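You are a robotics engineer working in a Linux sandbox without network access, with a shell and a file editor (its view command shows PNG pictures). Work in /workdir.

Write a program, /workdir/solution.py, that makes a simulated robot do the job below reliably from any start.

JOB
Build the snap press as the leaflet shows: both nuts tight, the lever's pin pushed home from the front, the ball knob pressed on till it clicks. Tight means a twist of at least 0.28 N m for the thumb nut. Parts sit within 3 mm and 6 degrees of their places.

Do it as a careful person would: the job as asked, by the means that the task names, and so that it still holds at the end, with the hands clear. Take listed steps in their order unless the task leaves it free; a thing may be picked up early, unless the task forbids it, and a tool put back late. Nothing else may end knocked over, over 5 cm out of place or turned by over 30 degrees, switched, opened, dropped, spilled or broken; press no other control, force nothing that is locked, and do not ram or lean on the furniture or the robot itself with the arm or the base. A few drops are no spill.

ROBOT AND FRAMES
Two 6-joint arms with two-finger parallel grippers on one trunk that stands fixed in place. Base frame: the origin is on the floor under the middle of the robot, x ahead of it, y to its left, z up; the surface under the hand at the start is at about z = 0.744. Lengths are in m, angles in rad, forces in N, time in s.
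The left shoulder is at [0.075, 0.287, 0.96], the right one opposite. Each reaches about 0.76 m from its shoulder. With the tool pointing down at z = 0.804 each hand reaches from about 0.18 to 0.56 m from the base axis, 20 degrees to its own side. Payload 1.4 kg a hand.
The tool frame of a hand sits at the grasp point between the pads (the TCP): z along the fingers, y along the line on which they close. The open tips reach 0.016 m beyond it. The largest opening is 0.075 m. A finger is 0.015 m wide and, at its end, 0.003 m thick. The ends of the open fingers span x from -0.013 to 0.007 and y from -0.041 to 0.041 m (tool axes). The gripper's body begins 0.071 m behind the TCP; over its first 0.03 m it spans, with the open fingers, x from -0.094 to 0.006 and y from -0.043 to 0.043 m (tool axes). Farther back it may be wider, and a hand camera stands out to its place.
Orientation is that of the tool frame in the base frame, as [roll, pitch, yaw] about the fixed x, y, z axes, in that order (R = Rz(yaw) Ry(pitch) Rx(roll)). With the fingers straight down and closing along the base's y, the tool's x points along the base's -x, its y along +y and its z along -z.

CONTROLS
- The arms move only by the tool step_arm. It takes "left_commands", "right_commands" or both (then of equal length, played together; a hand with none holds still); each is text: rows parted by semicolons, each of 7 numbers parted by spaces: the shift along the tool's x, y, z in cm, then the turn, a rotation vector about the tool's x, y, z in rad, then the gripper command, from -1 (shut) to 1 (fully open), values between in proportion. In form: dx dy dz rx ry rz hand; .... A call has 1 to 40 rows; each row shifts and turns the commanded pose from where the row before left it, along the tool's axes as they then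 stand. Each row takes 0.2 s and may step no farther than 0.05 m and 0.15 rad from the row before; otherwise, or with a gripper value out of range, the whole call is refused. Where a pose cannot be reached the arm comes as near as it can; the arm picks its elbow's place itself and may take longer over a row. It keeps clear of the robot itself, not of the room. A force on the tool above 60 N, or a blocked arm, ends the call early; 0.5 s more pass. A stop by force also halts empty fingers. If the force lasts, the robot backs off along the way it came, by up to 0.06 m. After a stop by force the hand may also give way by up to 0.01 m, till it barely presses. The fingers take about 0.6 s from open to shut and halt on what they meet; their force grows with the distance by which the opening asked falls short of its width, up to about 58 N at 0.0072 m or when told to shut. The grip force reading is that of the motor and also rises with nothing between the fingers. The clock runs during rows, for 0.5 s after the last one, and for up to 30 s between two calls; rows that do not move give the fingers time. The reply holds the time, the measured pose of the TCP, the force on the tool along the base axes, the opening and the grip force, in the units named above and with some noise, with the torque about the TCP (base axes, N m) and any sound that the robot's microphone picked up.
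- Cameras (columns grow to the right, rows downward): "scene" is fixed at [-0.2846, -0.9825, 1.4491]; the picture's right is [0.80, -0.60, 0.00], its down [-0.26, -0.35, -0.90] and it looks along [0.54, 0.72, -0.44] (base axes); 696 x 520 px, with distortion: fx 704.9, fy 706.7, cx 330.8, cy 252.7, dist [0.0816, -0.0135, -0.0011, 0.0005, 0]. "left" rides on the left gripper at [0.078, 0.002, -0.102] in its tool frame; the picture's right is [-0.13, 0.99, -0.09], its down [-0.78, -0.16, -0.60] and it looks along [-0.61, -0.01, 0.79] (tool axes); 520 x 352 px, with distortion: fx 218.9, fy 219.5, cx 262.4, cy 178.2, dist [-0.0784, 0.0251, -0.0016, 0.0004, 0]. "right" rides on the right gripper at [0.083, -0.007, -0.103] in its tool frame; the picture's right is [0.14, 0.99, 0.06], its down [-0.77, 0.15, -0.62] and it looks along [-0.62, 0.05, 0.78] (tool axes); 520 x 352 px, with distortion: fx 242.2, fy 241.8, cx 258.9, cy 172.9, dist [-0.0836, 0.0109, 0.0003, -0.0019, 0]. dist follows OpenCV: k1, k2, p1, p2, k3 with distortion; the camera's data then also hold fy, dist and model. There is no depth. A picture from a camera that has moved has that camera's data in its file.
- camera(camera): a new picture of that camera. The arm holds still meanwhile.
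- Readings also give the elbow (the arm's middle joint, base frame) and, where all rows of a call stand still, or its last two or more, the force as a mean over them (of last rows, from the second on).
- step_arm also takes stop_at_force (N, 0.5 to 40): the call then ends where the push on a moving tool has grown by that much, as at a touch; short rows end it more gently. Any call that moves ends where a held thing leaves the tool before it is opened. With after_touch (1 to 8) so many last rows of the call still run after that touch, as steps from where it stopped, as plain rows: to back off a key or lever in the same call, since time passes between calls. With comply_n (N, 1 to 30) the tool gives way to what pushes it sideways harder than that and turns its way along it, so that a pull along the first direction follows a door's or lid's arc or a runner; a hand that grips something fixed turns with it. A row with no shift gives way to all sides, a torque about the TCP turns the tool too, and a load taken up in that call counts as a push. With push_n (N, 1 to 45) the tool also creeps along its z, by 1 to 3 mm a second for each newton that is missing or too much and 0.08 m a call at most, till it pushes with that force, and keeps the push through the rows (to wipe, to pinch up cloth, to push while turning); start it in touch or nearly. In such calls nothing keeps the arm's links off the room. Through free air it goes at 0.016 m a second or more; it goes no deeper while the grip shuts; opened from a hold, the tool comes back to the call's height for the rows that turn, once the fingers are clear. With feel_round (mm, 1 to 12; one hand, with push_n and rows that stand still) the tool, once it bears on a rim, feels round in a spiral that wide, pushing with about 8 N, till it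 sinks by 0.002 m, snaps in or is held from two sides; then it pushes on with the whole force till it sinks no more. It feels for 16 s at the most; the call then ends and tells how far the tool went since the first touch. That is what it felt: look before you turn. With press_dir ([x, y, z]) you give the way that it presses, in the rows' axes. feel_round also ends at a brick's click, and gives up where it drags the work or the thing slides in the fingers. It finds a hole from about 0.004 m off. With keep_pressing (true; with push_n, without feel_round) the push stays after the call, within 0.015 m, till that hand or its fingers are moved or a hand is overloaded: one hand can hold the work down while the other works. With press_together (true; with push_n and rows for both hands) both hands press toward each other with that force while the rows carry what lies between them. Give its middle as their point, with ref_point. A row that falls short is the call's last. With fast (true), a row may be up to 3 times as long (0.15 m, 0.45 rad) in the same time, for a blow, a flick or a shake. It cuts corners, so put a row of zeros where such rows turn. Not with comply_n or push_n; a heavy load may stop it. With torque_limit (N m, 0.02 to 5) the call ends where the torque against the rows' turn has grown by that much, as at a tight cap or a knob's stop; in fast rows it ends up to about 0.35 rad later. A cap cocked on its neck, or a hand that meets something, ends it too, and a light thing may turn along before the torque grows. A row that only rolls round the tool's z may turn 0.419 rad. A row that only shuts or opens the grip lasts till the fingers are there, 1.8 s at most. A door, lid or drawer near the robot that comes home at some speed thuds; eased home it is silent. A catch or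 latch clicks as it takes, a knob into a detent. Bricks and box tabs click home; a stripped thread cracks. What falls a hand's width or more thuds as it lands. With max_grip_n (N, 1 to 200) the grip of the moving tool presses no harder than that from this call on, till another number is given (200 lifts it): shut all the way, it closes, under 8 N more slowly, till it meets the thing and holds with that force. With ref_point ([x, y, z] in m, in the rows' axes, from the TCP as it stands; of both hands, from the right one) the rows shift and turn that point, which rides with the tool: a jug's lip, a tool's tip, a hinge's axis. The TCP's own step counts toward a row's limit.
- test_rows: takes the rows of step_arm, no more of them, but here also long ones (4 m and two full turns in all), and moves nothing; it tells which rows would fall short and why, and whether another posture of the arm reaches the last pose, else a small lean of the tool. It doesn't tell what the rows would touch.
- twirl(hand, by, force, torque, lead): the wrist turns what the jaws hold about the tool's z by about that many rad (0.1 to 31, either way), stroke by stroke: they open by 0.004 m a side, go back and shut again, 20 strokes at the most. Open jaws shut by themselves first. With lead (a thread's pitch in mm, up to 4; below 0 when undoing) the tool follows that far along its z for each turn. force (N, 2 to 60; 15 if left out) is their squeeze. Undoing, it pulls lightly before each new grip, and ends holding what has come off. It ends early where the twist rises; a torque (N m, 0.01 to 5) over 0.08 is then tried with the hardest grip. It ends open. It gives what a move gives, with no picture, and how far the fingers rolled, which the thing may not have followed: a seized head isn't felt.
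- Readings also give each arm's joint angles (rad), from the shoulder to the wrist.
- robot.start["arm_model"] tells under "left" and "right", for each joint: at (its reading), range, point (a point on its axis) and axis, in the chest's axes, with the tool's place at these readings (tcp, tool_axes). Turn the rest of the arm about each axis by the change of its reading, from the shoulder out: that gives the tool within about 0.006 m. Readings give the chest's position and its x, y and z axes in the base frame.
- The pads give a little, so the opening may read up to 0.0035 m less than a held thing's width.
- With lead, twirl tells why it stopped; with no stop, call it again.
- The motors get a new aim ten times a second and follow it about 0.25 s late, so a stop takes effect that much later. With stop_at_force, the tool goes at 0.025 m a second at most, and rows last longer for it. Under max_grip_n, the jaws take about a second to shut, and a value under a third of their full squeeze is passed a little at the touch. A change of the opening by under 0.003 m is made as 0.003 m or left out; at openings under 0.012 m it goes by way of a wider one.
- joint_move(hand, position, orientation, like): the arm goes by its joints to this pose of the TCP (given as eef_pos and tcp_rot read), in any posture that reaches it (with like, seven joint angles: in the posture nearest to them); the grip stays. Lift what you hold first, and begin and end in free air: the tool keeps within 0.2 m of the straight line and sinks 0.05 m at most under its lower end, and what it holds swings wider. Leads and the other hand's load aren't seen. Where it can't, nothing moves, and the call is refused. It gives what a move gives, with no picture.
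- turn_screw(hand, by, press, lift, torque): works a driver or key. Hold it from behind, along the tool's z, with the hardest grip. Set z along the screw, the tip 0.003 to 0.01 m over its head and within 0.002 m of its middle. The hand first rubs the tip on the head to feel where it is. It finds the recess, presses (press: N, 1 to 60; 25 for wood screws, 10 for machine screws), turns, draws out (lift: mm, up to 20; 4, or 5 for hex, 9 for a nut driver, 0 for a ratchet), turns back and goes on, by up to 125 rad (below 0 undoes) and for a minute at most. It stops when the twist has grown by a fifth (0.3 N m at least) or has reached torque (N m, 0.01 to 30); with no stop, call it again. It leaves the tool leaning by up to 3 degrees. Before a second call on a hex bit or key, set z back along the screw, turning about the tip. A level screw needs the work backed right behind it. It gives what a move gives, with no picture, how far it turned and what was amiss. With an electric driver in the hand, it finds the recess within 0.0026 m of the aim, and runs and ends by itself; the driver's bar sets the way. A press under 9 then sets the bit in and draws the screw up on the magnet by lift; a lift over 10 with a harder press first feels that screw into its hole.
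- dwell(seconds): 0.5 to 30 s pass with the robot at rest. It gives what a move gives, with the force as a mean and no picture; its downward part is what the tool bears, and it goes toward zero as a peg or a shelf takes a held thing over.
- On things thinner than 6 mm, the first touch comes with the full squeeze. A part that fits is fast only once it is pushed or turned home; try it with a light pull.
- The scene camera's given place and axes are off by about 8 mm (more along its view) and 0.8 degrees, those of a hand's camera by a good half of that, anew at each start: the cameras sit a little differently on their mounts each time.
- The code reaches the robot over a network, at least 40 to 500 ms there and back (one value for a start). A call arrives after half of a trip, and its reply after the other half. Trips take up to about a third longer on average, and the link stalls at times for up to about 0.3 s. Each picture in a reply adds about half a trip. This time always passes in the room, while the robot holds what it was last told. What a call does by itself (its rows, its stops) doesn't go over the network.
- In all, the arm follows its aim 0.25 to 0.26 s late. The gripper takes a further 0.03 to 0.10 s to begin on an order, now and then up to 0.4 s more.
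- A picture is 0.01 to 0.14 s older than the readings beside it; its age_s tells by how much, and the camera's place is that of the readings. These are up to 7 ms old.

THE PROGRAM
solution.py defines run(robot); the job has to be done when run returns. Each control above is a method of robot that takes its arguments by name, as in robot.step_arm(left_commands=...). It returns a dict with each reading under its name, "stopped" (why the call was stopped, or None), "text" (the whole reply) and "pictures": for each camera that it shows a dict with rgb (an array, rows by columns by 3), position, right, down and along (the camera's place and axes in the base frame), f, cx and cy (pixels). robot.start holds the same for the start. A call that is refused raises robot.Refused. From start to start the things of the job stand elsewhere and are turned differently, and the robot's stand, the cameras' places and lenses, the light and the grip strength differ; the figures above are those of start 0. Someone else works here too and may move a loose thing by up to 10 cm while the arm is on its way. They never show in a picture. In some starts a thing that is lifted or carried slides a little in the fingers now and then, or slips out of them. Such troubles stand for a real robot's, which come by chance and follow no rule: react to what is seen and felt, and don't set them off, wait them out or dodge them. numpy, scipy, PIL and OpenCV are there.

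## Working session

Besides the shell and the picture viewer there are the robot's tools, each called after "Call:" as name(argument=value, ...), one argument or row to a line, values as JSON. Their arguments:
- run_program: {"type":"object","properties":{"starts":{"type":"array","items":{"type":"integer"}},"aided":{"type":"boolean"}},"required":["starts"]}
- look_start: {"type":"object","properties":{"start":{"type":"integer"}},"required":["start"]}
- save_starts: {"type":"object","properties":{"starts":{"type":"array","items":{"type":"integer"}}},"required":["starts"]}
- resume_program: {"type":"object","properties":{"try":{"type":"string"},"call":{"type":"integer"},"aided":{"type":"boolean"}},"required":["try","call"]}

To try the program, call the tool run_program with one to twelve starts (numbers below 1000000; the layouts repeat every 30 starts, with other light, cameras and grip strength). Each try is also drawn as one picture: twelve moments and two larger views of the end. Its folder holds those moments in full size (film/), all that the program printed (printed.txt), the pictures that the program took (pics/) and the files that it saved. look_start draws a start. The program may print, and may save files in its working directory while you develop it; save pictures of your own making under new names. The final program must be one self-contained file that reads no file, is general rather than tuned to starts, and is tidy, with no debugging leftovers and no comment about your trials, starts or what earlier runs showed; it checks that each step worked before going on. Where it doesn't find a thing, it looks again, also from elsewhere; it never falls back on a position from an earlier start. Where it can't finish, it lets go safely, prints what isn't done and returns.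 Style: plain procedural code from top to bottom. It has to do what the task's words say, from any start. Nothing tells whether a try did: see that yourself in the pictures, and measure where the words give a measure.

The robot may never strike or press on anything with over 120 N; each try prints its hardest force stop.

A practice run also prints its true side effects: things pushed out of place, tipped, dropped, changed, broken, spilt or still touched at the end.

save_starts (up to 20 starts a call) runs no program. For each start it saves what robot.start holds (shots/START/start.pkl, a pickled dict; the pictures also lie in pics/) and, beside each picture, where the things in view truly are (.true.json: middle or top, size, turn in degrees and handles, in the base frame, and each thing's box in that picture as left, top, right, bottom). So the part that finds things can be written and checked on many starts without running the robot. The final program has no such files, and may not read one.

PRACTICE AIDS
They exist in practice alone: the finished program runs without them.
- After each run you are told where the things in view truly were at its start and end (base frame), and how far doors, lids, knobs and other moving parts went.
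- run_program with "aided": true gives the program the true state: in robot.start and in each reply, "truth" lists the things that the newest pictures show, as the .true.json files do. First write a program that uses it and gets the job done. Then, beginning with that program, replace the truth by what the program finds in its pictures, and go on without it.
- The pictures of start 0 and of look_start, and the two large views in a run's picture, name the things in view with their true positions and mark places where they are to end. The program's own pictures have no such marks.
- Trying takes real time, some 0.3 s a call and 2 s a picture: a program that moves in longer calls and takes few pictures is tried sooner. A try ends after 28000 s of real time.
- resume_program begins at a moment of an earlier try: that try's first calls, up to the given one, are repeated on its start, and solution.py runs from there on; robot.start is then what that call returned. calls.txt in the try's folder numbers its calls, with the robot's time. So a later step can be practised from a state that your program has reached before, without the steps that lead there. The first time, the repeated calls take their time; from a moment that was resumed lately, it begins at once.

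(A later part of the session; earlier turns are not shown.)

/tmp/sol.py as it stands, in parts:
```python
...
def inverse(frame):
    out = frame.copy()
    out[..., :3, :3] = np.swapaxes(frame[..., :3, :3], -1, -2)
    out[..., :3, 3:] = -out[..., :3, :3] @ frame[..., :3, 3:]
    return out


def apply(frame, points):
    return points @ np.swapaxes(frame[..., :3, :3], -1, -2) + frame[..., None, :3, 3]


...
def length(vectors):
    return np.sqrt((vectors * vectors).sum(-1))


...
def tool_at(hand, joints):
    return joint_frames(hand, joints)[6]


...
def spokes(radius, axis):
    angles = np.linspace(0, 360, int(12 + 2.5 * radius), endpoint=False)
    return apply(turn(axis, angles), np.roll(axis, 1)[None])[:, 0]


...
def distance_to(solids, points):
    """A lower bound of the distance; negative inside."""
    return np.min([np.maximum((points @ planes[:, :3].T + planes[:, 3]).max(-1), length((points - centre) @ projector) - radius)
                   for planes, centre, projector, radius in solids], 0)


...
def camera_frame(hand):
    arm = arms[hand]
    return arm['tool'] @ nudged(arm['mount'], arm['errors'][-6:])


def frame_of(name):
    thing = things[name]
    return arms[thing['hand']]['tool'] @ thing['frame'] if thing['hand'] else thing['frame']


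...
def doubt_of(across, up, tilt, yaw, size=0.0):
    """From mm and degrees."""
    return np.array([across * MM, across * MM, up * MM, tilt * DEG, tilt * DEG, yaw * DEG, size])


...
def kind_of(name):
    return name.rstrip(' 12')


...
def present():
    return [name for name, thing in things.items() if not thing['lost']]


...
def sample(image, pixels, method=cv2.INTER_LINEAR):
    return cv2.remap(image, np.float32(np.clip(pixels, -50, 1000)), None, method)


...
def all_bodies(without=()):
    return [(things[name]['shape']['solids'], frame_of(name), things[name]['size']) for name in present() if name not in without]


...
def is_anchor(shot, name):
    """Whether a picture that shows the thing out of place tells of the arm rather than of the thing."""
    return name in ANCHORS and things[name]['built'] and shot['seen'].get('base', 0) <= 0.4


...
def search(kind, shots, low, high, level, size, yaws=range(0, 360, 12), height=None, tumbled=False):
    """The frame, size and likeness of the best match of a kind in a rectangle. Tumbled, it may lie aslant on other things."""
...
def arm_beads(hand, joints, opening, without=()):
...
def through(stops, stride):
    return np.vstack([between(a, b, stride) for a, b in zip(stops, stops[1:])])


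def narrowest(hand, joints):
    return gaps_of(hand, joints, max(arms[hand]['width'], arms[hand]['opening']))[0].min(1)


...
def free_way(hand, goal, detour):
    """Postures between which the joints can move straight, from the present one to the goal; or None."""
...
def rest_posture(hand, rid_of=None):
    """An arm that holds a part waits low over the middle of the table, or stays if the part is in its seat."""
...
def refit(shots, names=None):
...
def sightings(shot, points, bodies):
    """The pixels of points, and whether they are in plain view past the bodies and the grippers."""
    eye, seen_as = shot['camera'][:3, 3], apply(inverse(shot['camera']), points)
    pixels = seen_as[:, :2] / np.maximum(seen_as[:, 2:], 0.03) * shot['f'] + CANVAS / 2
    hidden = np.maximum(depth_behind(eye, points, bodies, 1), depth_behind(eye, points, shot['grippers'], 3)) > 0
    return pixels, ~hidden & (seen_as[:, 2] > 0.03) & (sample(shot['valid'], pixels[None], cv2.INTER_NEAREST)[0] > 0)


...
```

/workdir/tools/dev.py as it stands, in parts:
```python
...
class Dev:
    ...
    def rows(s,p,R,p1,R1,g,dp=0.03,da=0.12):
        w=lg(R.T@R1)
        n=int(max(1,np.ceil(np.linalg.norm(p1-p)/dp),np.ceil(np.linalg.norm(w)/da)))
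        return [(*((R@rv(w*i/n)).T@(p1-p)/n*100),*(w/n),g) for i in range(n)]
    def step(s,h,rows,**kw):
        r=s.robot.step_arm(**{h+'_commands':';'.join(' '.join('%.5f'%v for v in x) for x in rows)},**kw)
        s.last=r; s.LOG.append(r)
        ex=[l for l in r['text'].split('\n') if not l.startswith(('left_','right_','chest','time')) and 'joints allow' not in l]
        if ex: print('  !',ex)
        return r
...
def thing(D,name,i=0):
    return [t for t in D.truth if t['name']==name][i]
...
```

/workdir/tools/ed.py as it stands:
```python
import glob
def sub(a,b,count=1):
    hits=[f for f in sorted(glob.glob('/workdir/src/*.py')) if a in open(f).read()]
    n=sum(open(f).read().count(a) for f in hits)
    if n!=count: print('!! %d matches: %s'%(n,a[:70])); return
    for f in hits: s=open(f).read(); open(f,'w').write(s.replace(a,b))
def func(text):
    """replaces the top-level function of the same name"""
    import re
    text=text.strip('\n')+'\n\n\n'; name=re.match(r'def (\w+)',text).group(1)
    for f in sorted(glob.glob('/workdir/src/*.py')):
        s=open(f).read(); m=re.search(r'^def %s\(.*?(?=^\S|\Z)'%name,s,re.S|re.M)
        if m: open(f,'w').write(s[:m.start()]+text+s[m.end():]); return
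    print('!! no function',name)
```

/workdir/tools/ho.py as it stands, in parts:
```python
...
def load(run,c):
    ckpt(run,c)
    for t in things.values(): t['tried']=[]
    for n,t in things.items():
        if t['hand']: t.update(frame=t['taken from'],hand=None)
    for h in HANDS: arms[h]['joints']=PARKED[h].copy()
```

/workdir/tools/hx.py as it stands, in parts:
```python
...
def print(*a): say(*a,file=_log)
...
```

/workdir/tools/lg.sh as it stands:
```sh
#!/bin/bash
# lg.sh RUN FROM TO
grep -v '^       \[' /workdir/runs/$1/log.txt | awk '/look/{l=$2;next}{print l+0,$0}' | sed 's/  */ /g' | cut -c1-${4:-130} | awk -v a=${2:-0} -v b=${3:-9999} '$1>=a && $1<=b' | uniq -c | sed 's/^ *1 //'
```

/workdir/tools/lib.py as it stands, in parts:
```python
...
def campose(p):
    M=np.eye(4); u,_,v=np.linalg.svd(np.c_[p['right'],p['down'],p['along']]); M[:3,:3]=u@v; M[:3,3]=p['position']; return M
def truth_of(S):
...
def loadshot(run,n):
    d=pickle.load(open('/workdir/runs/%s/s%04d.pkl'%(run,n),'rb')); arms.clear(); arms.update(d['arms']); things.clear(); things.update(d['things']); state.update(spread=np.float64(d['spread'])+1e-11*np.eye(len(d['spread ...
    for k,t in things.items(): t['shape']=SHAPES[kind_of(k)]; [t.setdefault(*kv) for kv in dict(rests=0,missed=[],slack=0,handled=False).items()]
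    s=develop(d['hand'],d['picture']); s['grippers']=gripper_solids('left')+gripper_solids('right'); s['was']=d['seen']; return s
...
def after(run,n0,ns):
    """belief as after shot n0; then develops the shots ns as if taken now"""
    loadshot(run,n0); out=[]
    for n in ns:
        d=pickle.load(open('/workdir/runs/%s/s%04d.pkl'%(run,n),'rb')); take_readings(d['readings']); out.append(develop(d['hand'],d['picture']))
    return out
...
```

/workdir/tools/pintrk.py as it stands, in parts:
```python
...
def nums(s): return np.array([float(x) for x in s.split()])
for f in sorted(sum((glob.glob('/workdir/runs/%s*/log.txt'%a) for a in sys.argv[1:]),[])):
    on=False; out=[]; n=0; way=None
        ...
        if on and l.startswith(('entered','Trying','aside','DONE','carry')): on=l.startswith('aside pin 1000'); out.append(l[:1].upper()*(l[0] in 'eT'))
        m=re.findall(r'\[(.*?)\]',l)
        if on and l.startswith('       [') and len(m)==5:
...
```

View /workdir/view/a.png

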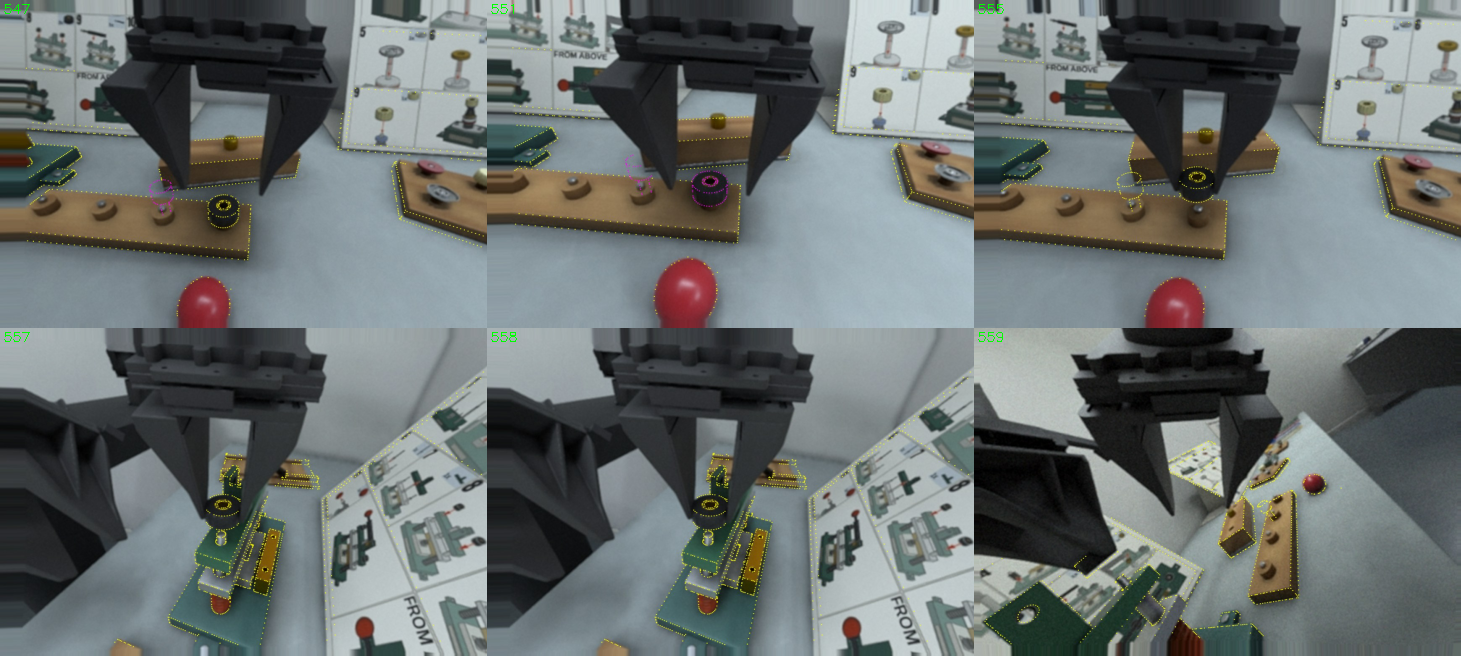

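```bash
cd /workdir; grep -E 'look .* pi[0-9]' runs/057_start171/log.txt | awk '{for(i=4;i<=NF;i++) if($i ~ /^pi/) printf "%s%s:%s ",$2,$3,substr($i,3)}' | cut -c1-900; echo; awk '/pick pin/{f=1} f' runs/057_start171/log.txt | head -12 | cut -c1-150; cd tools; python - <<E
from lib import *
import glob
last=None
for f in sorted(glob.glob('/workdir/runs/057_start171/s0*.pkl')):
    n=int(f[-8:-4])
    if n>756: break
    d=pickle.load(open(f,'rb'))
    if 'pin' in d['things']:
        p=d['things']['pin']['frame'][:3,3]; r=d['things']['rack']['frame']
        q=(inverse(r)@d['things']['pin']['frame'])[:3,3]*1000
        if last is None or length(q-last)>2: print(n,q.round(),end='; '); last=q
E
sed -n '/^def find(/,/^def find_base/p' ../src/e_search.py; sed -n '/^def fit_thing/,/^def [a-z_]*(/p' ../src/d_vision.py
```

```text
23r:55 29r:57 31r:64 33r:79 35r:77 37r:65 39r:66 87l:46 91r:65 93r:42 97r:52 127l:50! 192r:14 194r:19 198r:30 232r:70 274r:23 275l:36 330l:69 370l:47 430r:18 432r:14 436r:5 545r:16 547r:11 551r:9 583l:23 716l:36 718l:51 722l:31 750r:48 752r:52! 756r:62 798r:72 800r:62 804r:32 885r:42 890r:53 903r:38 923r:48 926r:40 929r:45 934r:55 

pick pin right 1.1 skew 0
   look 750 r ba68 sp66 pe44 ra67 nu46 pi48 gu46 di50 fe66
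   look 752 r ba50 sp56 pe44 ra63 pi52! gu54 di62 kn71
   look 756 r ba40 sp56 pe43 ra66 pi62 gu52 di51 kn70
grip pin right w 16.9 17.4 s 0.964 [1.6 0.3 1.7]
   look 760 r ba40 sp57 lo29 gu57 di58
carry pin 1.9 0.02
   [761] stopped in row 34 (right hand): the held thing left the tool; the commanded pose is now the measured one heard: thud | stopped in row 34 (rig
Trying again: the pin slipped out
   look 764 r ba64 sp72 pe1 ra81 nu62 gu72 di57
   look 767 r he52 nu52 nu54 gu61 le59 di85 fe73
find_near pin [0.09 0.07 0.08 0.08 0.1  0.01 0.02] [ 0.229 -0.198  0.742] [0.008 1.    0.003]
23 [-1. -0. 35.]; 127 [ 67. -87.  36.]; 232 [ 77. -72.  34.]; 330 [ 75. -71.  34.]; 752 [ 82. -72.  31.]; 756 [ 81. -73.  21.]; def find(name, shots, low, high, **options):
    """Sets a thing at its best match in a rectangle, given from the middle of the base; gives the likeness."""
    base, kind = things['base'], kind_of(name)
    if name in things:
        things[name]['lost'] = True
    for shot in shots:
        prepare_search(shot, SHAPES[kind]['colour'])
    middle = base['frame'][:2, 3]
    _, roll, _, growth = RESTS[kind][1]
    frame, size, merit = search(kind, shots, middle + low, middle + high, table_height(), 0.98 if growth else base['size'], **options)
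    slopes = slopes_of('base', frame[:3, 3])
    slopes[6] *= not growth
    doubt = doubt_of(2, 0.3, 1, 0) if 'height' in options else doubt_of(3, 2 * (roll > 0), 0.4 * roll, 2, growth / 2)
    believe(name, frame, size, slopes, doubt_of(3, 3, 5, 5) if options.get('tumbled') else doubt)
    return merit


def find_base(hand, shots):
def fit_thing(shot, name):
    """Fits a thing to a picture. Gives the share of its edges that fit, or None if too few are in view."""
    thing, frame, hand = things[name], frame_of(name), shot['hand']
    camera = shot['camera'] = camera_frame(hand)
    edges = visible_edges(shot, thing['shape']['edges'], frame, thing['size'], all_bodies())
    if len(edges) < max(16, 0.07 * len(thing['shape']['edges'])):
        return None
    slopes = in_axes_of(camera) @ (slopes_of(name) - camera_slopes(hand, frame[:3, 3]))
    pixels = outline(edges, inverse(camera) @ frame, thing['size'], shot['f'])[1]
    distance, flaw = length(frame[:3, 3] - camera[:3, 3]), 0.001 + 0.25 / length(pixels.std(0))
    flaws = np.r_[distance * np.array([0.0006, 0.0006, flaw]), flaw, flaw, flaw, 2 * flaw]
    spread = slopes @ state['spread'] @ slopes.T + np.diag(flaws ** 2)
    slots = arms[hand]['slots'][PLAY][1:] if is_anchor(shot, name) else thing['slots'][:6]
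    jolt = slopes[:, slots] * (doubt_of(1.5, 1.5, 1, 1) if thing['hand'] or is_anchor(shot, name) else doubt_of(1.5, 0.2, 0.2, 1))[:6]
    view = coils_filled(shot, inverse(camera) @ frame) if kind_of(name) == 'spring' else shot
    near, wide = [fit_edges(view, edges, inverse(camera) @ frame, thing['size'], spread + more) for more in (0, jolt @ jolt.T)]
    jolted = wide[3] > max(near[3], 0.4) + 0.07
    step, weight, pull, share = wide if jolted else near
    if jolted:
        state['spread'][slots, slots] += np.linalg.solve(slopes[:6, slots], step[:6]) ** 2 + doubt_of(0.3, 0.3, 0.2, 0.2)[:6] ** 2
    if share > (0.3 if thing['hand'] == hand else 0.4):
        fuse_fit(slopes, weight, pull, flaws)
        shot['camera'] = camera_frame(hand)
    shot['seen'][name] = share
    shot.setdefault('jolted', {})[name] = jolted
    return share
```

```bash
cd /workdir; grep -E 'look (9[0-9]|1[0-2][0-9]) ' runs/057_start171/log.txt | tail -4 | cut -c1-100; sed -n '/^def fit_edges/,/^def [a-z_]*(/p' src/d_vision.py; sed -n '/^def fuse_fit/,/^def [a-z_]*(/p' src/*.py; cd tools; python - <<E
from lib import *
import lib,glob
ns=sorted(int(f[-8:-4]) for f in glob.glob('/workdir/runs/057_start171/s0*.pkl')); prev=ns[ns.index(127)-1]
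s,=after('057_start171',prev,[127])
fe=lib.fit_edges
def spy(*a):
    r=fe(*a); print('edges',len(a[1]),'dist',length(a[2][:3,3]).round(2),'sd',(np.sqrt(np.diag(a[4]))*1000).round(1),'step',(r[0]*1000).round(1),round(r[3],2)); return r
refit([s],[n for n in present() if n!='pin']); lib.fit_edges=spy; p=frame_of('pin')[:3,3].copy(); refit([s],['pin']); print((frame_of('pin')[:3,3]-p)*1000)
E
```

```text
   look 121 r ba42 di75
   look 122 l ba55 di52
   look 126 r ba46 le31 di78 fe76
   look 127 l ba54 sp40 sp46 pe73 ra76 nu48! nu10 ra57 pi50! di54
def fit_edges(shot, edges, frame, size, spread):
    """The step of a frame (camera's axes) and size that lays the edges on the picture's; its weight; the share that fits."""
    def project(step):
        moved = nudged(frame, step)
        points, pixels, normals, _ = outline(edges, moved, size * (1 + step[6]), shot['f'])
        offsets = (points - moved[:3, 3])[:, None]
        motion = np.hstack([np.eye(3) + 0 * offsets, np.cross(np.eye(3), offsets), offsets]) / points[:, None, 2:]
        return pixels, normals, shot['f'] * motion[..., :2] - (pixels - CANVAS / 2)[:, None] * motion[..., 2:]

    root = np.linalg.cholesky(spread + 1e-11 * np.eye(7))
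    best = np.zeros(7)
    pixels, normals, flow = project(best)
    scatter = np.sqrt(np.einsum('nik,ij,njk->', flow, spread, flow) / len(flow) / 2)
    if scatter > 1.2:
        tries = 1.2 * RANDOM.normal(size=(int(min(200 * scatter, 2000)), 7))
        for blur in np.geomspace(min(scatter / 2 + 0.5, 5), 1, 5):
            lines = sample(cv2.GaussianBlur(shot['lines'], (0, 0), blur), pixels[:120] + np.tensordot(tries @ root.T, flow[:120], (1, 1)))
            merit = (lines * doubled(normals[:120])).sum(2).mean(1) - 0.001 * (tries * tries).sum(1)
            tries = np.tile(tries[np.argsort(-merit)[:10]], (30, 1))
            tries[10:] += RANDOM.normal(size=(290, 7)) * 0.6 * blur / scatter
        best = tries[0]
    for reach in (3, 2, 1.5):
        pixels, normals, flow = project(root @ best)
        offsets, clarity = nearest_edges(shot, pixels, normals, reach)
        slopes = (flow * normals[:, None]).sum(2)
        rows = slopes @ root
        wanted = offsets + rows @ best
        for tolerance in (reach, reach / 2, 0.6):
            agree = clarity / (1 + ((wanted - rows @ best) / tolerance) ** 2) ** 2
            weights = agree / (0.3 ** 2 * (1 + len(agree) / 30))
            best = np.linalg.solve((rows.T * weights) @ rows + np.eye(7), (rows.T * weights) @ wanted)
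    share = np.mean(clarity * (np.abs(wanted - rows @ best) < 0.7))
    return root @ best, (slopes.T * weights) @ slopes, (slopes.T * weights) @ wanted, share


def fuse_fit(slopes, weight, pull, flaws=np.zeros(7)):
def fuse_fit(slopes, weight, pull, flaws=np.zeros(7)):
    """Flaws are what the fit may be off by however sharp the edges are."""
    damping = np.linalg.inv(np.eye(7) + weight * flaws ** 2)
    values, vectors = np.linalg.eigh(damping @ weight)
    values = np.sqrt(np.maximum(values, 1e-3))
    fuse((vectors * values).T @ slopes, damping @ pull @ vectors / values, 1.0)


def fit_fingers(shot):
edges 21 dist 0.55 sd [ 0.8  0.5 26.9 50.4 49.5 50.4 98.6] step [  -0.1   -0.1 -121.2    1.2   -0.4   21.8   29.7] 0.52
edges 21 dist 0.55 sd [ 1.7  0.6 27.  50.6 52.5 50.5 98.6] step [ -0.4   0.1 -57.   37.   -3.5  14.2   3.1] 0.33
[ 0.006  0.025 -0.004]
```

```bash
cd /workdir/tools; python - <<E
from ed import *
sub("""    jolt = slopes[:, slots] * (doubt_of(1.5, 1.5, 1, 1) if thing['hand'] or is_anchor(shot, name) else doubt_of(1.5, 0.2, 0.2, 1))[:6]
""","""    sway = (doubt_of(1.5, 1.5, 1, 1) if thing['hand'] or is_anchor(shot, name) else doubt_of(1.5, 0.2, 0.2, 1))[:6]
    jolt = slopes[:, slots] * sway
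""")
sub("""        state['spread'][slots, slots] += np.linalg.solve(slopes[:6, slots], step[:6]) ** 2 + doubt_of(0.3, 0.3, 0.2, 0.2)[:6] ** 2
""","""        jump = np.clip(np.linalg.solve(slopes[:6, slots], step[:6]), -4 * sway, 4 * sway)
        state['spread'][slots, slots] += jump ** 2 + doubt_of(0.3, 0.3, 0.2, 0.2)[:6] ** 2
""")
sub("    jolted = wide[3] > max(near[3], 0.4) + 0.07\n","    jolted = wide[3] > max(near[3], 0.4) + 0.07 and length(wide[0][:3]) < 0.025\n")
E
python - <<E
from lib import *
import glob,re
def brass(shot):
    points = np.vstack([radius * spokes(0, EZ) + height * EZ for radius in (0.002, 0.005) for height in (0.004, 0.01)])
    pixels, shown = sightings(shot, apply(frame_of('pin'), points), all_bodies(['pin']))
    return '%.0f/%d'%(100*sample(shot['colours']['yellow'], pixels[None])[0] @ shown/(shown.sum() + 4),shown.sum())
for d in sorted(glob.glob('/workdir/runs/05[567]_*')):
    L=open(d+'/log.txt').read().split('\n'); out=[]
    for i,l in enumerate(L):
        if l.startswith('pick pin'):
            for m in L[i+1:i+3]:
                if 'look' in m:
                    s=loadshot(d[14:],int(m.split()[1])); s['camera']=camera_frame(s['hand']); out.append(brass(s))
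    print(d[-3:],*out,end=' | ')
E
cd ..; bash tools/lg.sh 057_start162 58 130 110 | head -22
```

```text
114 0/48 0/48 | 115 0/48 74/48 87/48 | 116 88/48 92/48 | 118 0/48 4/48 | 121 6/48 0/48 | 124 45/48 85/48 | 125 60/48 92/48 | 134 92/48 92/48 | 140 92/48 92/48 | 150 47/48 53/48 | 158 0/48 0/48 | 177 92/48 92/48 | 127 74/48 0/48 86/48 | 129 0/48 0/48 | 131 9/48 85/48 | 132 | 136 0/48 47/48 | 137 0/48 0/48 | 138 17/48 39/48 | 141 12/48 90/48 | 142 67/48 81/48 | 143 0/48 1/48 85/48 90/48 | 149 | 153 0/48 2/48 | 149 89/48 92/48 66/48 73/48 | 152 0/48 6/48 | 156 0/48 0/48 | 160 0/48 36/48 | 162 | 163 3/48 83/48 | 165 0/48 0/48 | 169 77/48 92/48 | 170 67/48 79/48 | 171 0/48 0/48 92/48 92/48 | 179 68/48 87/48 76/48 90/48 71/48 63/48 | 180 92/48 92/48 | 58 confirm die table [0.77] [239.8 397.8 -19.3 0.2 -0.5 97.8]
62 find_near die table [0.44 0.4 0.4 0.4 0.39 0.4 ] [0.673 0.51 0.739] [0.013 0.035 0.999]
62 confirm die table [0.82 0.8 ] [239.8 397.7 -19.6 0.2 -0.5 -81.9]
64 confirm die table [0.75] [239.3 397.5 -19.4 0.1 -0.4 -82. ]
64 draw die table -2.0 [ 35. 47. -20.] [-64. -9. 0.]
81 find_near die table [0.44 0.44 0.39 0.4 0.4 0.4 ] [0.605 0.493 0.741] [0.007 0.008 1. ]
81 confirm die table [0.84 0.76] [173.4 380.7 -19.3 0.3 0.3 80.7]
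83 confirm die table [0.75] [173.2 381.5 -19.2 0.1 0.1 80.7]
83 pick die table left 5.6 skew 0
92 grip die table left w 27.4 26.5 s 0.995 [-0.1 0.1 -0.2]
96 carry die table inf 0.17
96 aside die table 4.4
104 confirm die table [0.74] [-104.5 177.4 -16.8 -0.1 0.3 59.7]
104 pick die table left 2.3 skew 0
112 grip die table left w 51.7 51.0 s 0.994 [ 1.4 -0.2 -0. ]
117 carry die table 0.6 0.17
117 [118] stopped in row 8 (left hand): the held thing left the tool; the commanded pose is now the measured o
117 Trying again: the die table slipped out
117 [119] heard: thud
123 find_near die table [0.04 0.04 0.08 0.09 0.08 0.01] [0.526 0.171 0.764] [ 0.632 -0.061 0.773]
123 confirm die table [0.59 0.13] [ 95.1 63.4 1.8 -56.5 4.6 -162.3]
125 confirm die table [0.31] [ 95.1 63.4 1.8 -56.5 4.6 -162.3]
```

```bash
cd /workdir/tools; python - <<E
from ed import *
sub(" + 0.07 and length(wide[0][:3]) < 0.025\n"," + 0.07\n")
E
python - <<E
from lib import *
import glob,re
for d in sorted(glob.glob('/workdir/runs/05[012567]_*')+glob.glob('/workdir/runs/04[135]_*')):
    L=open(d+'/log.txt').read().split('\n'); out=[]; last=None
    for i,l in enumerate(L):
        if '   look' in l: last=int(l.split()[1])
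        m=re.search(r'again: the (.*) slipped out',l)
        if m and 'stopped in row' in L[i-1] and int(re.search(r'row (\d+)',L[i-1]).group(1))>3:
            nm=m.group(1); nxt=next((int(x.split()[1]) for x in L[i:] if '   look' in x),None)
            if not nxt: continue
            a=pickle.load(open(d+'/s%04d.pkl'%last,'rb')); b=pickle.load(open(d+'/s%04d.pkl'%nxt,'rb')); B=inverse(b['things']['base']['frame']); t=a['things'][nm]
            p0=(B@a['arms'][t['hand']]['tool'])[:3,3] if t['hand'] else np.zeros(3)
            fn=next((x for x in L[i:] if x.startswith('find_near '+nm)),''); v=re.findall(r'\[(.*?)\]',fn)
            e=(B@np.r_[np.array(v[1].split(),float),1])[:2]*1000 if v else np.zeros(2)
            print(d[14:].replace('_start',' '),nm,'from',(p0*1000).round().astype(int),'at',((B@b['things'][nm]['frame'])[:3,3]*1000).round().astype(int),'found',e.round().astype(int),max(v[0].split()) if v else '')
E
```

```text
041 40 head from [0 0 0] at [-113   10   21] found [-122   29] 0.25
041 56 pin from [0 0 0] at [  46 -242   66] found [  46 -244] 0.09
041 66 fence from [ -92 -456   46] at [-122 -497  129] found [-159 -466] 0.22
041 66 pin from [-136 -126   61] at [-124 -384  286] found [-113 -416] 0.14
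043 68 head from [0 0 0] at [-91 117  21] found [-95 108] 0.22
043 68 lever from [-22 329  51] at [ 16 225  93] found [ -7 266] 0.19
043 68 lever from [-10 319  47] at [-109  -57  118] found [-76  -6] 0.22
043 73 guide bar from [-135  232   47] at [-36 160 195] found [-33 144] 0.44
043 75 die table from [ 65 131  32] at [ 39 155  98] found [ 42 137] 0.34
043 75 spring 2 from [ -49 -160   83] at [  -6 -100  178] found [ -42 -131] 0.18
045 109 fence from [ 150 -306   43] at [  68 -420   23] found [  51 -433] 0.48
045 77 die table from [165 304  24] at [124 290 113] found [139 323] 0.46
045 77 knob from [-126 -259   30] at [-124 -263  139] found [ -77 -196] 0.26
045 80 die table from [ -3 390  34] at [ 2 -2 58] found [ 81 -50] 0.32
045 98 die table from [146 331  29] at [138 266 101] found [143 303] 0.49
050 89 lever from [-107   66   40] at [-94  -2 174] found [-64  -1] 0.26
050 92 fence from [-104   50   46] at [-89  48 117] found [-129  -31] 0.23
050 92 fence from [-142  -81   43] at [-120  -72  116] found [-184 -106] 0.07
050 94 fence from [ 135 -287   39] at [ 112 -296  124] found [ 117 -302] 0.43
050 94 lever from [-81 171  35] at [ 27 170  97] found [ 23 162] 0.28
051 102 fence from [ 141 -330   44] at [-139  -97   79] found [ -48 -131] 0.24
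051 117 fence from [-147   53   47] at [-131   36  100] found [-89  81] 0.4
051 123 spring 1 from [ -44 -296   87] at [ -35 -295  203] found [  17 -309] 0.13
051 126 lever from [ -4 343  53] at [-60 384 137] found [-115  379] 0.21
052 111 knob from [ -4 164 154] at [ -2 137 141] found [  5 114] 0.02
052 113 die table from [151 336  26] at [-108  -81   23] found [-114  -76] 0.43
052 120 pin from [-76 -25 142] at [ -75 -354  270] found [ -16 -495] 0.06
052 120 lever from [-77 136  32] at [-101   52  111] found [-92  45] 0.28
052 120 lever from [-126   62   36] at [-122   12  179] found [-169   25] 0.33
052 120 lever from [-145   59   28] at [-54  40 233] found [-84 -20] 0.25
052 128 ram from [0 0 0] at [  63 -327   73] found [  62 -327] 0.2
052 139 fence from [  -8 -407   48] at [  28 -426   13] found [  32 -421] 0.39
052 139 fence from [  30 -422   44] at [  29 -412   94] found [  53 -426] 0.46
055 116 die table from [193 389  27] at [-112   34   22] found [-111   30] 0.33
055 116 spring 1 from [ -36 -285   81] at [   9 -211  119] found [ -69 -256] 0.31
055 116 lever from [-16 291  50] at [-71 154  27] found [-41 145] 0.26
055 158 head from [158 299  76] at [173 327 116] found [153 316] 0.16
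055 158 spring 2 from [ -52 -264   88] at [  -9 -225  151] found [  21 -325] 0.17
055 158 guide bar from [-114  311   50] at [-91 292 106] found [-100  306] 0.43
056 131 spring 2 from [ -54 -311   86] at [  0 -70 141] found [  57 -148] 0.27
056 131 spring 2 from [-54  -9 349] at [  1 -60 170] found [43  8] 0.05
056 136 die table from [-122  -31   34] at [-101    9  151] found [-130   12] 0.38
056 141 knob from [-119 -310   38] at [-128  115  148] found [-17  61] 0.09
056 142 fence from [ 175 -310   43] at [ 193 -342  100] found [ 196 -317] 0.38
056 153 die table from [-107  110   34] at [ 0  0 50] found [-80   8] 0.26
057 162 die table from [245 286  26] at [234 342  73] found [248 314] 0.5
057 162 die table from [-118  187   36] at [-69 136 159] found [93 60] 0.09
057 162 head from [-48 164  71] at [-32 159  67] found [-70 150] 0.15
057 162 head from [-104   24   67] at [-163    2   70] found [-123   -1] 0.15
057 171 pin from [ -55 -258   77] at [-84 -68 315] found [-191 -186] 0.1
057 179 pin from [0 0 0] at [  56 -225   77] found [  55 -227] 0.11
057 180 lever from [-23 315  56] at [-16 123 172] found [-49 157] 0.26
```

```bash
cd /workdir/tools; python - <<E
from lib import *
import lib,glob,re
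orig=lib.lack_and_cost
def risk(hand,path):
    x,y,z=apply(inverse(frame_of('base')),tool_at(hand,path)[:,:3,3]).T
    return np.exp(-np.maximum(x-TABLE_FRONT,0)/(0.02+0.25*z))
K=[0]
def lc(hand,stops,ends,needed):
    l,c=orig(hand,stops,ends,needed); return l,c+K[0]*risk(hand,through(stops,STRIDE/4)).sum()
lib.lack_and_cost=lc
res={}
for d in sorted(glob.glob('/workdir/runs/056_*'))[::2]:
    L=open(d+'/log.txt').read().split('\n'); last=None
    for i,l in enumerate(L):
        if '   look' in l: last=int(l.split()[1])
        if l.startswith('carry'):
            nxt=next((int(x.split()[1]) for x in L[i:i+4] if '   look' in x),None); nm=' '.join(l.split()[1:-2])
            if not nxt or len(res.get(nm,[]))>12: continue
            b=pickle.load(open(d+'/s%04d.pkl'%nxt,'rb')); loadshot(d[14:],last); hand=things[nm]['hand']
            if not hand or not b['things'][nm]['hand']: continue
            arms[OTHER[hand]]['joints']=rest_posture(OTHER[hand]); row=[]
            for K[0] in (0,8,20):
                w=free_way(hand,b['arms'][hand]['joints'],False)
                if w is None: break
                p=through(w,STRIDE/4); row+=[risk(hand,p).mean()*100,len(p),np.percentile(narrowest(hand,p),25)*1000]
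            else: res.setdefault(nm,[]).append(row)
for k,v in res.items(): print(k,len(v),np.mean(v,0).round())
E
```

```text
die table 8 [11. 77. 27. 11. 84. 28. 11. 97. 26.]
lower die 5 [ 3. 52. 35.  2. 47. 31.  2. 49. 31.]
fence 9 [12. 74. 34.  9. 82. 34. 12. 77. 34.]
spring 1 5 [ 6. 63. 36.  7. 61. 38.  6. 59. 34.]
spring 2 7 [14. 59. 39. 12. 58. 36. 10. 61. 36.]
guide bar 5 [10. 86. 40.  7. 87. 40.  6. 93. 35.]
ram 5 [ 4. 60. 39.  3. 57. 35.  3. 51. 30.]
head 6 [10. 70. 38.  7. 68. 36.  7. 71. 34.]
nut 1 8 [ 8. 71. 36.  8. 65. 34.  6. 62. 29.]
nut 2 6 [ 6. 53. 33.  4. 50. 31.  5. 52. 36.]
lever 6 [ 8. 68. 39.  8. 65. 36.  7. 66. 35.]
pin 5 [ 8. 87. 31.  8. 84. 29.  8. 90. 30.]
knob 8 [19. 97. 31. 17. 92. 32. 11. 85. 26.]<stdin>:6: RuntimeWarning: overflow encountered in exp
<stdin>:9: RuntimeWarning: invalid value encountered in scalar multiply
```

```bash
cd /workdir; bash tools/lg.sh 057_start169 0 9999 100 | grep -E 'pick|Trying|heard|stopped|aside|draw' | awk '{printf "%s; ",$0}' | cut -c1-900; echo; cd tools; python - <<E
from lib import *
import glob
run='057_start169'; ims=[]; rows=[]
for f in sorted(glob.glob('/workdir/runs/%s/s0*.pkl'%run)):
    n=int(f[-8:-4]); d=pickle.load(open(f,'rb'))
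    if 'other board' not in d['things']: continue
    arms.update(d['arms']); things.clear(); things.update(d['things'])
    for k,t in things.items(): t['shape']=SHAPES[kind_of(k)]
    c,r=arm_beads('right',arms['right']['joints'][None],arms['right']['width']); s=things['other board']['size']*MM
    g=distance_to(SHAPES['other board']['solids'],apply(inverse(frame_of('other board')),c[0])/s)*s-r
    if g.min()<0.04: rows.append((n,int(g.min()*1000),int(g.argmin())))
print(rows, frame_of('other board')[:3,3], things['other board']['size'])
E
```

```text
20 pick head left 2.7 skew 0; 33 aside head 2.4; 41 pick die table left 4.8 skew 0; 55 aside die table 3.8; 63 pick die table left 1.8 skew 0; 113 pick lower die right 0.3 skew 0; 149 pick fence right 2.2 skew 0; 193 pick spring 1 left 0.8 skew 0; 235 pick spring 2 right 0.8 skew 0; 244 Trying again: the fingers missed the spring 2; 256 pick spring 2 right 0.3 skew 0; 297 pick spring 2 right 0.4 skew 0; 323 pick guide bar left 0.4 skew 0; 369 pick ram right 0.1 skew 0; 405 pick head left 0.4 skew 0; 456 pick nut 1 right 0.2 skew 0; 625 pick nut 2 right 0.6 skew 0; 634 Trying again: the fingers missed the nut 2; 646 pick nut 2 right 0.1 skew 0; 790 pick lever left 1.1 skew 0; 825 pick pin right 2.1 skew 0; 896 pick knob left 0.8 skew 0; 918 [939] heard: snap; 

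[(630, -4, 34), (634, -6, 34), (642, 31, 2)] [ 0.359 -0.503  0.739] 1.0137734810270012
```

```bash
cd /workdir/tools; cat > jumps.py <<E
"""jumps.py RUNS: belief jumps of untouched things that no search explains"""
from lib import *
import glob,re
for d in sorted(sum((glob.glob('/workdir/runs/%s*'%a) for a in sys.argv[1:]),[])):
    last={}; out=[]
    for f in sorted(glob.glob(d+'/s[0-9]*.pkl')):
        n=int(f[-8:-4]); D=pickle.load(open(f,'rb'))
        if 'base' not in D['things']: continue
        B=inverse(D['things']['base']['frame'])
        for k,t in D['things'].items():
            if t['hand'] or t['lost']: last.pop(k,None); continue
            p=(B@t['frame'])[:3,3]*1000
            if k in last and length(p-last[k])>9 and k in D['seen']: out.append('%d%s %s %.0f(d%.2f)'%(n,D['hand'][0],k,length(p-last[k]),length(t['frame'][:3,3]-D['picture']['position'])))
            last[k]=p
    print(d[14:].replace('_start',' '),'; '.join(out)[:200])
E
python - 057 056 < jumps.py
```

```text
056 127 50l nut 2 38(d0.44); 182l nut 2 19(d0.43); 321l nut 2 20(d0.51); 402l nut 1 10(d0.41); 406r nut 1 11(d0.23); 408r nut 1 10(d0.18)
056 129 140r lower die 14(d0.50); 147r lower die 83(d0.27); 190r lower die 13(d0.26); 239r lower die 41(d0.22)
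056 131 34l pin 26(d0.56); 72r pin 26(d0.21)
056 132 82l nut 1 10(d0.40); 85l nut 1 19(d0.26); 181l nut 1 16(d0.21); 575r nut 2 9(d0.22); 783l pin 11(d0.47); 803l pin 10(d0.46); 2252l pin 25(d0.47); 2272l pin 12(d0.47)
056 136 68l spring 1 10(d0.46); 145r spring 1 22(d0.35)
056 137 77l nut 2 63(d0.39); 250r nut 2 49(d0.31); 252r nut 2 18(d0.25)
056 138 46l spring 2 68(d0.70); 129r spring 2 42(d0.22)
056 141 144l ram 34(d0.65); 193l ram 20(d0.35); 242r ram 11(d0.28); 479l ram 13(d0.22); 998l lower die 15(d0.42); 1004l lower die 23(d0.38); 1071r pin 18(d0.24); 1091r pin 13(d0.14); 1403l nut 2 9(d0.44); 142
056 142 
056 143 310l spring 2 12(d0.46); 314l spring 2 15(d0.46); 334r spring 2 9(d0.23); 395l nut 2 14(d0.52); 398r nut 2 36(d0.46); 404r nut 2 11(d0.43); 459r nut 2 23(d0.24)
056 149 
056 153 29l lever 117(d0.46); 851l ram 9(d0.26)
057 149 924r ram 25(d0.32)
057 152 
057 156 
057 160 41l nut 2 32(d0.57); 121l spring 1 22(d0.46); 121l nut 2 18(d0.60); 124r nut 2 11(d0.27); 163l spring 1 10(d0.29); 166l spring 1 20(d0.20)
057 162 112l spring 1 17(d0.56); 219l spring 2 19(d0.66); 234r spring 2 13(d0.22); 301l spring 2 11(d0.38); 315l ram 11(d0.71); 317l ram 11(d0.73); 320r ram 10(d0.27); 492r guide bar 29(d0.91); 511l guide bar
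057 163 
057 165 458l ram 13(d0.22)
057 169 193l spring 2 34(d0.46); 234l spring 2 9(d0.34); 234l pin 31(d0.43); 238r spring 2 26(d0.27); 254r pin 29(d0.26); 405l nut 2 47(d0.54); 625l nut 2 86(d0.76); 628r nut 2 31(d0.23)
057 170 
057 171 127l nut 1 9(d0.44); 127l pin 109(d0.47); 192r nut 1 10(d0.19); 232r pin 18(d0.24); 278l lower die 42(d0.41); 300l lower die 21(d0.20); 365l lower die 13(d0.16); 750r peg board 11(d0.25); 756r pin 10(
057 179 41l peg board 17(d0.73); 53l peg board 15(d0.18); 154r lower die 9(d0.37); 165r lower die 17(d0.15); 827r pin 12(d0.21)
057 180 105l pin 27(d0.44); 146l pin 28(d0.35); 149r pin 38(d0.28); 196l nut 2 45(d0.55); 351l nut 1 37(d0.58)
```

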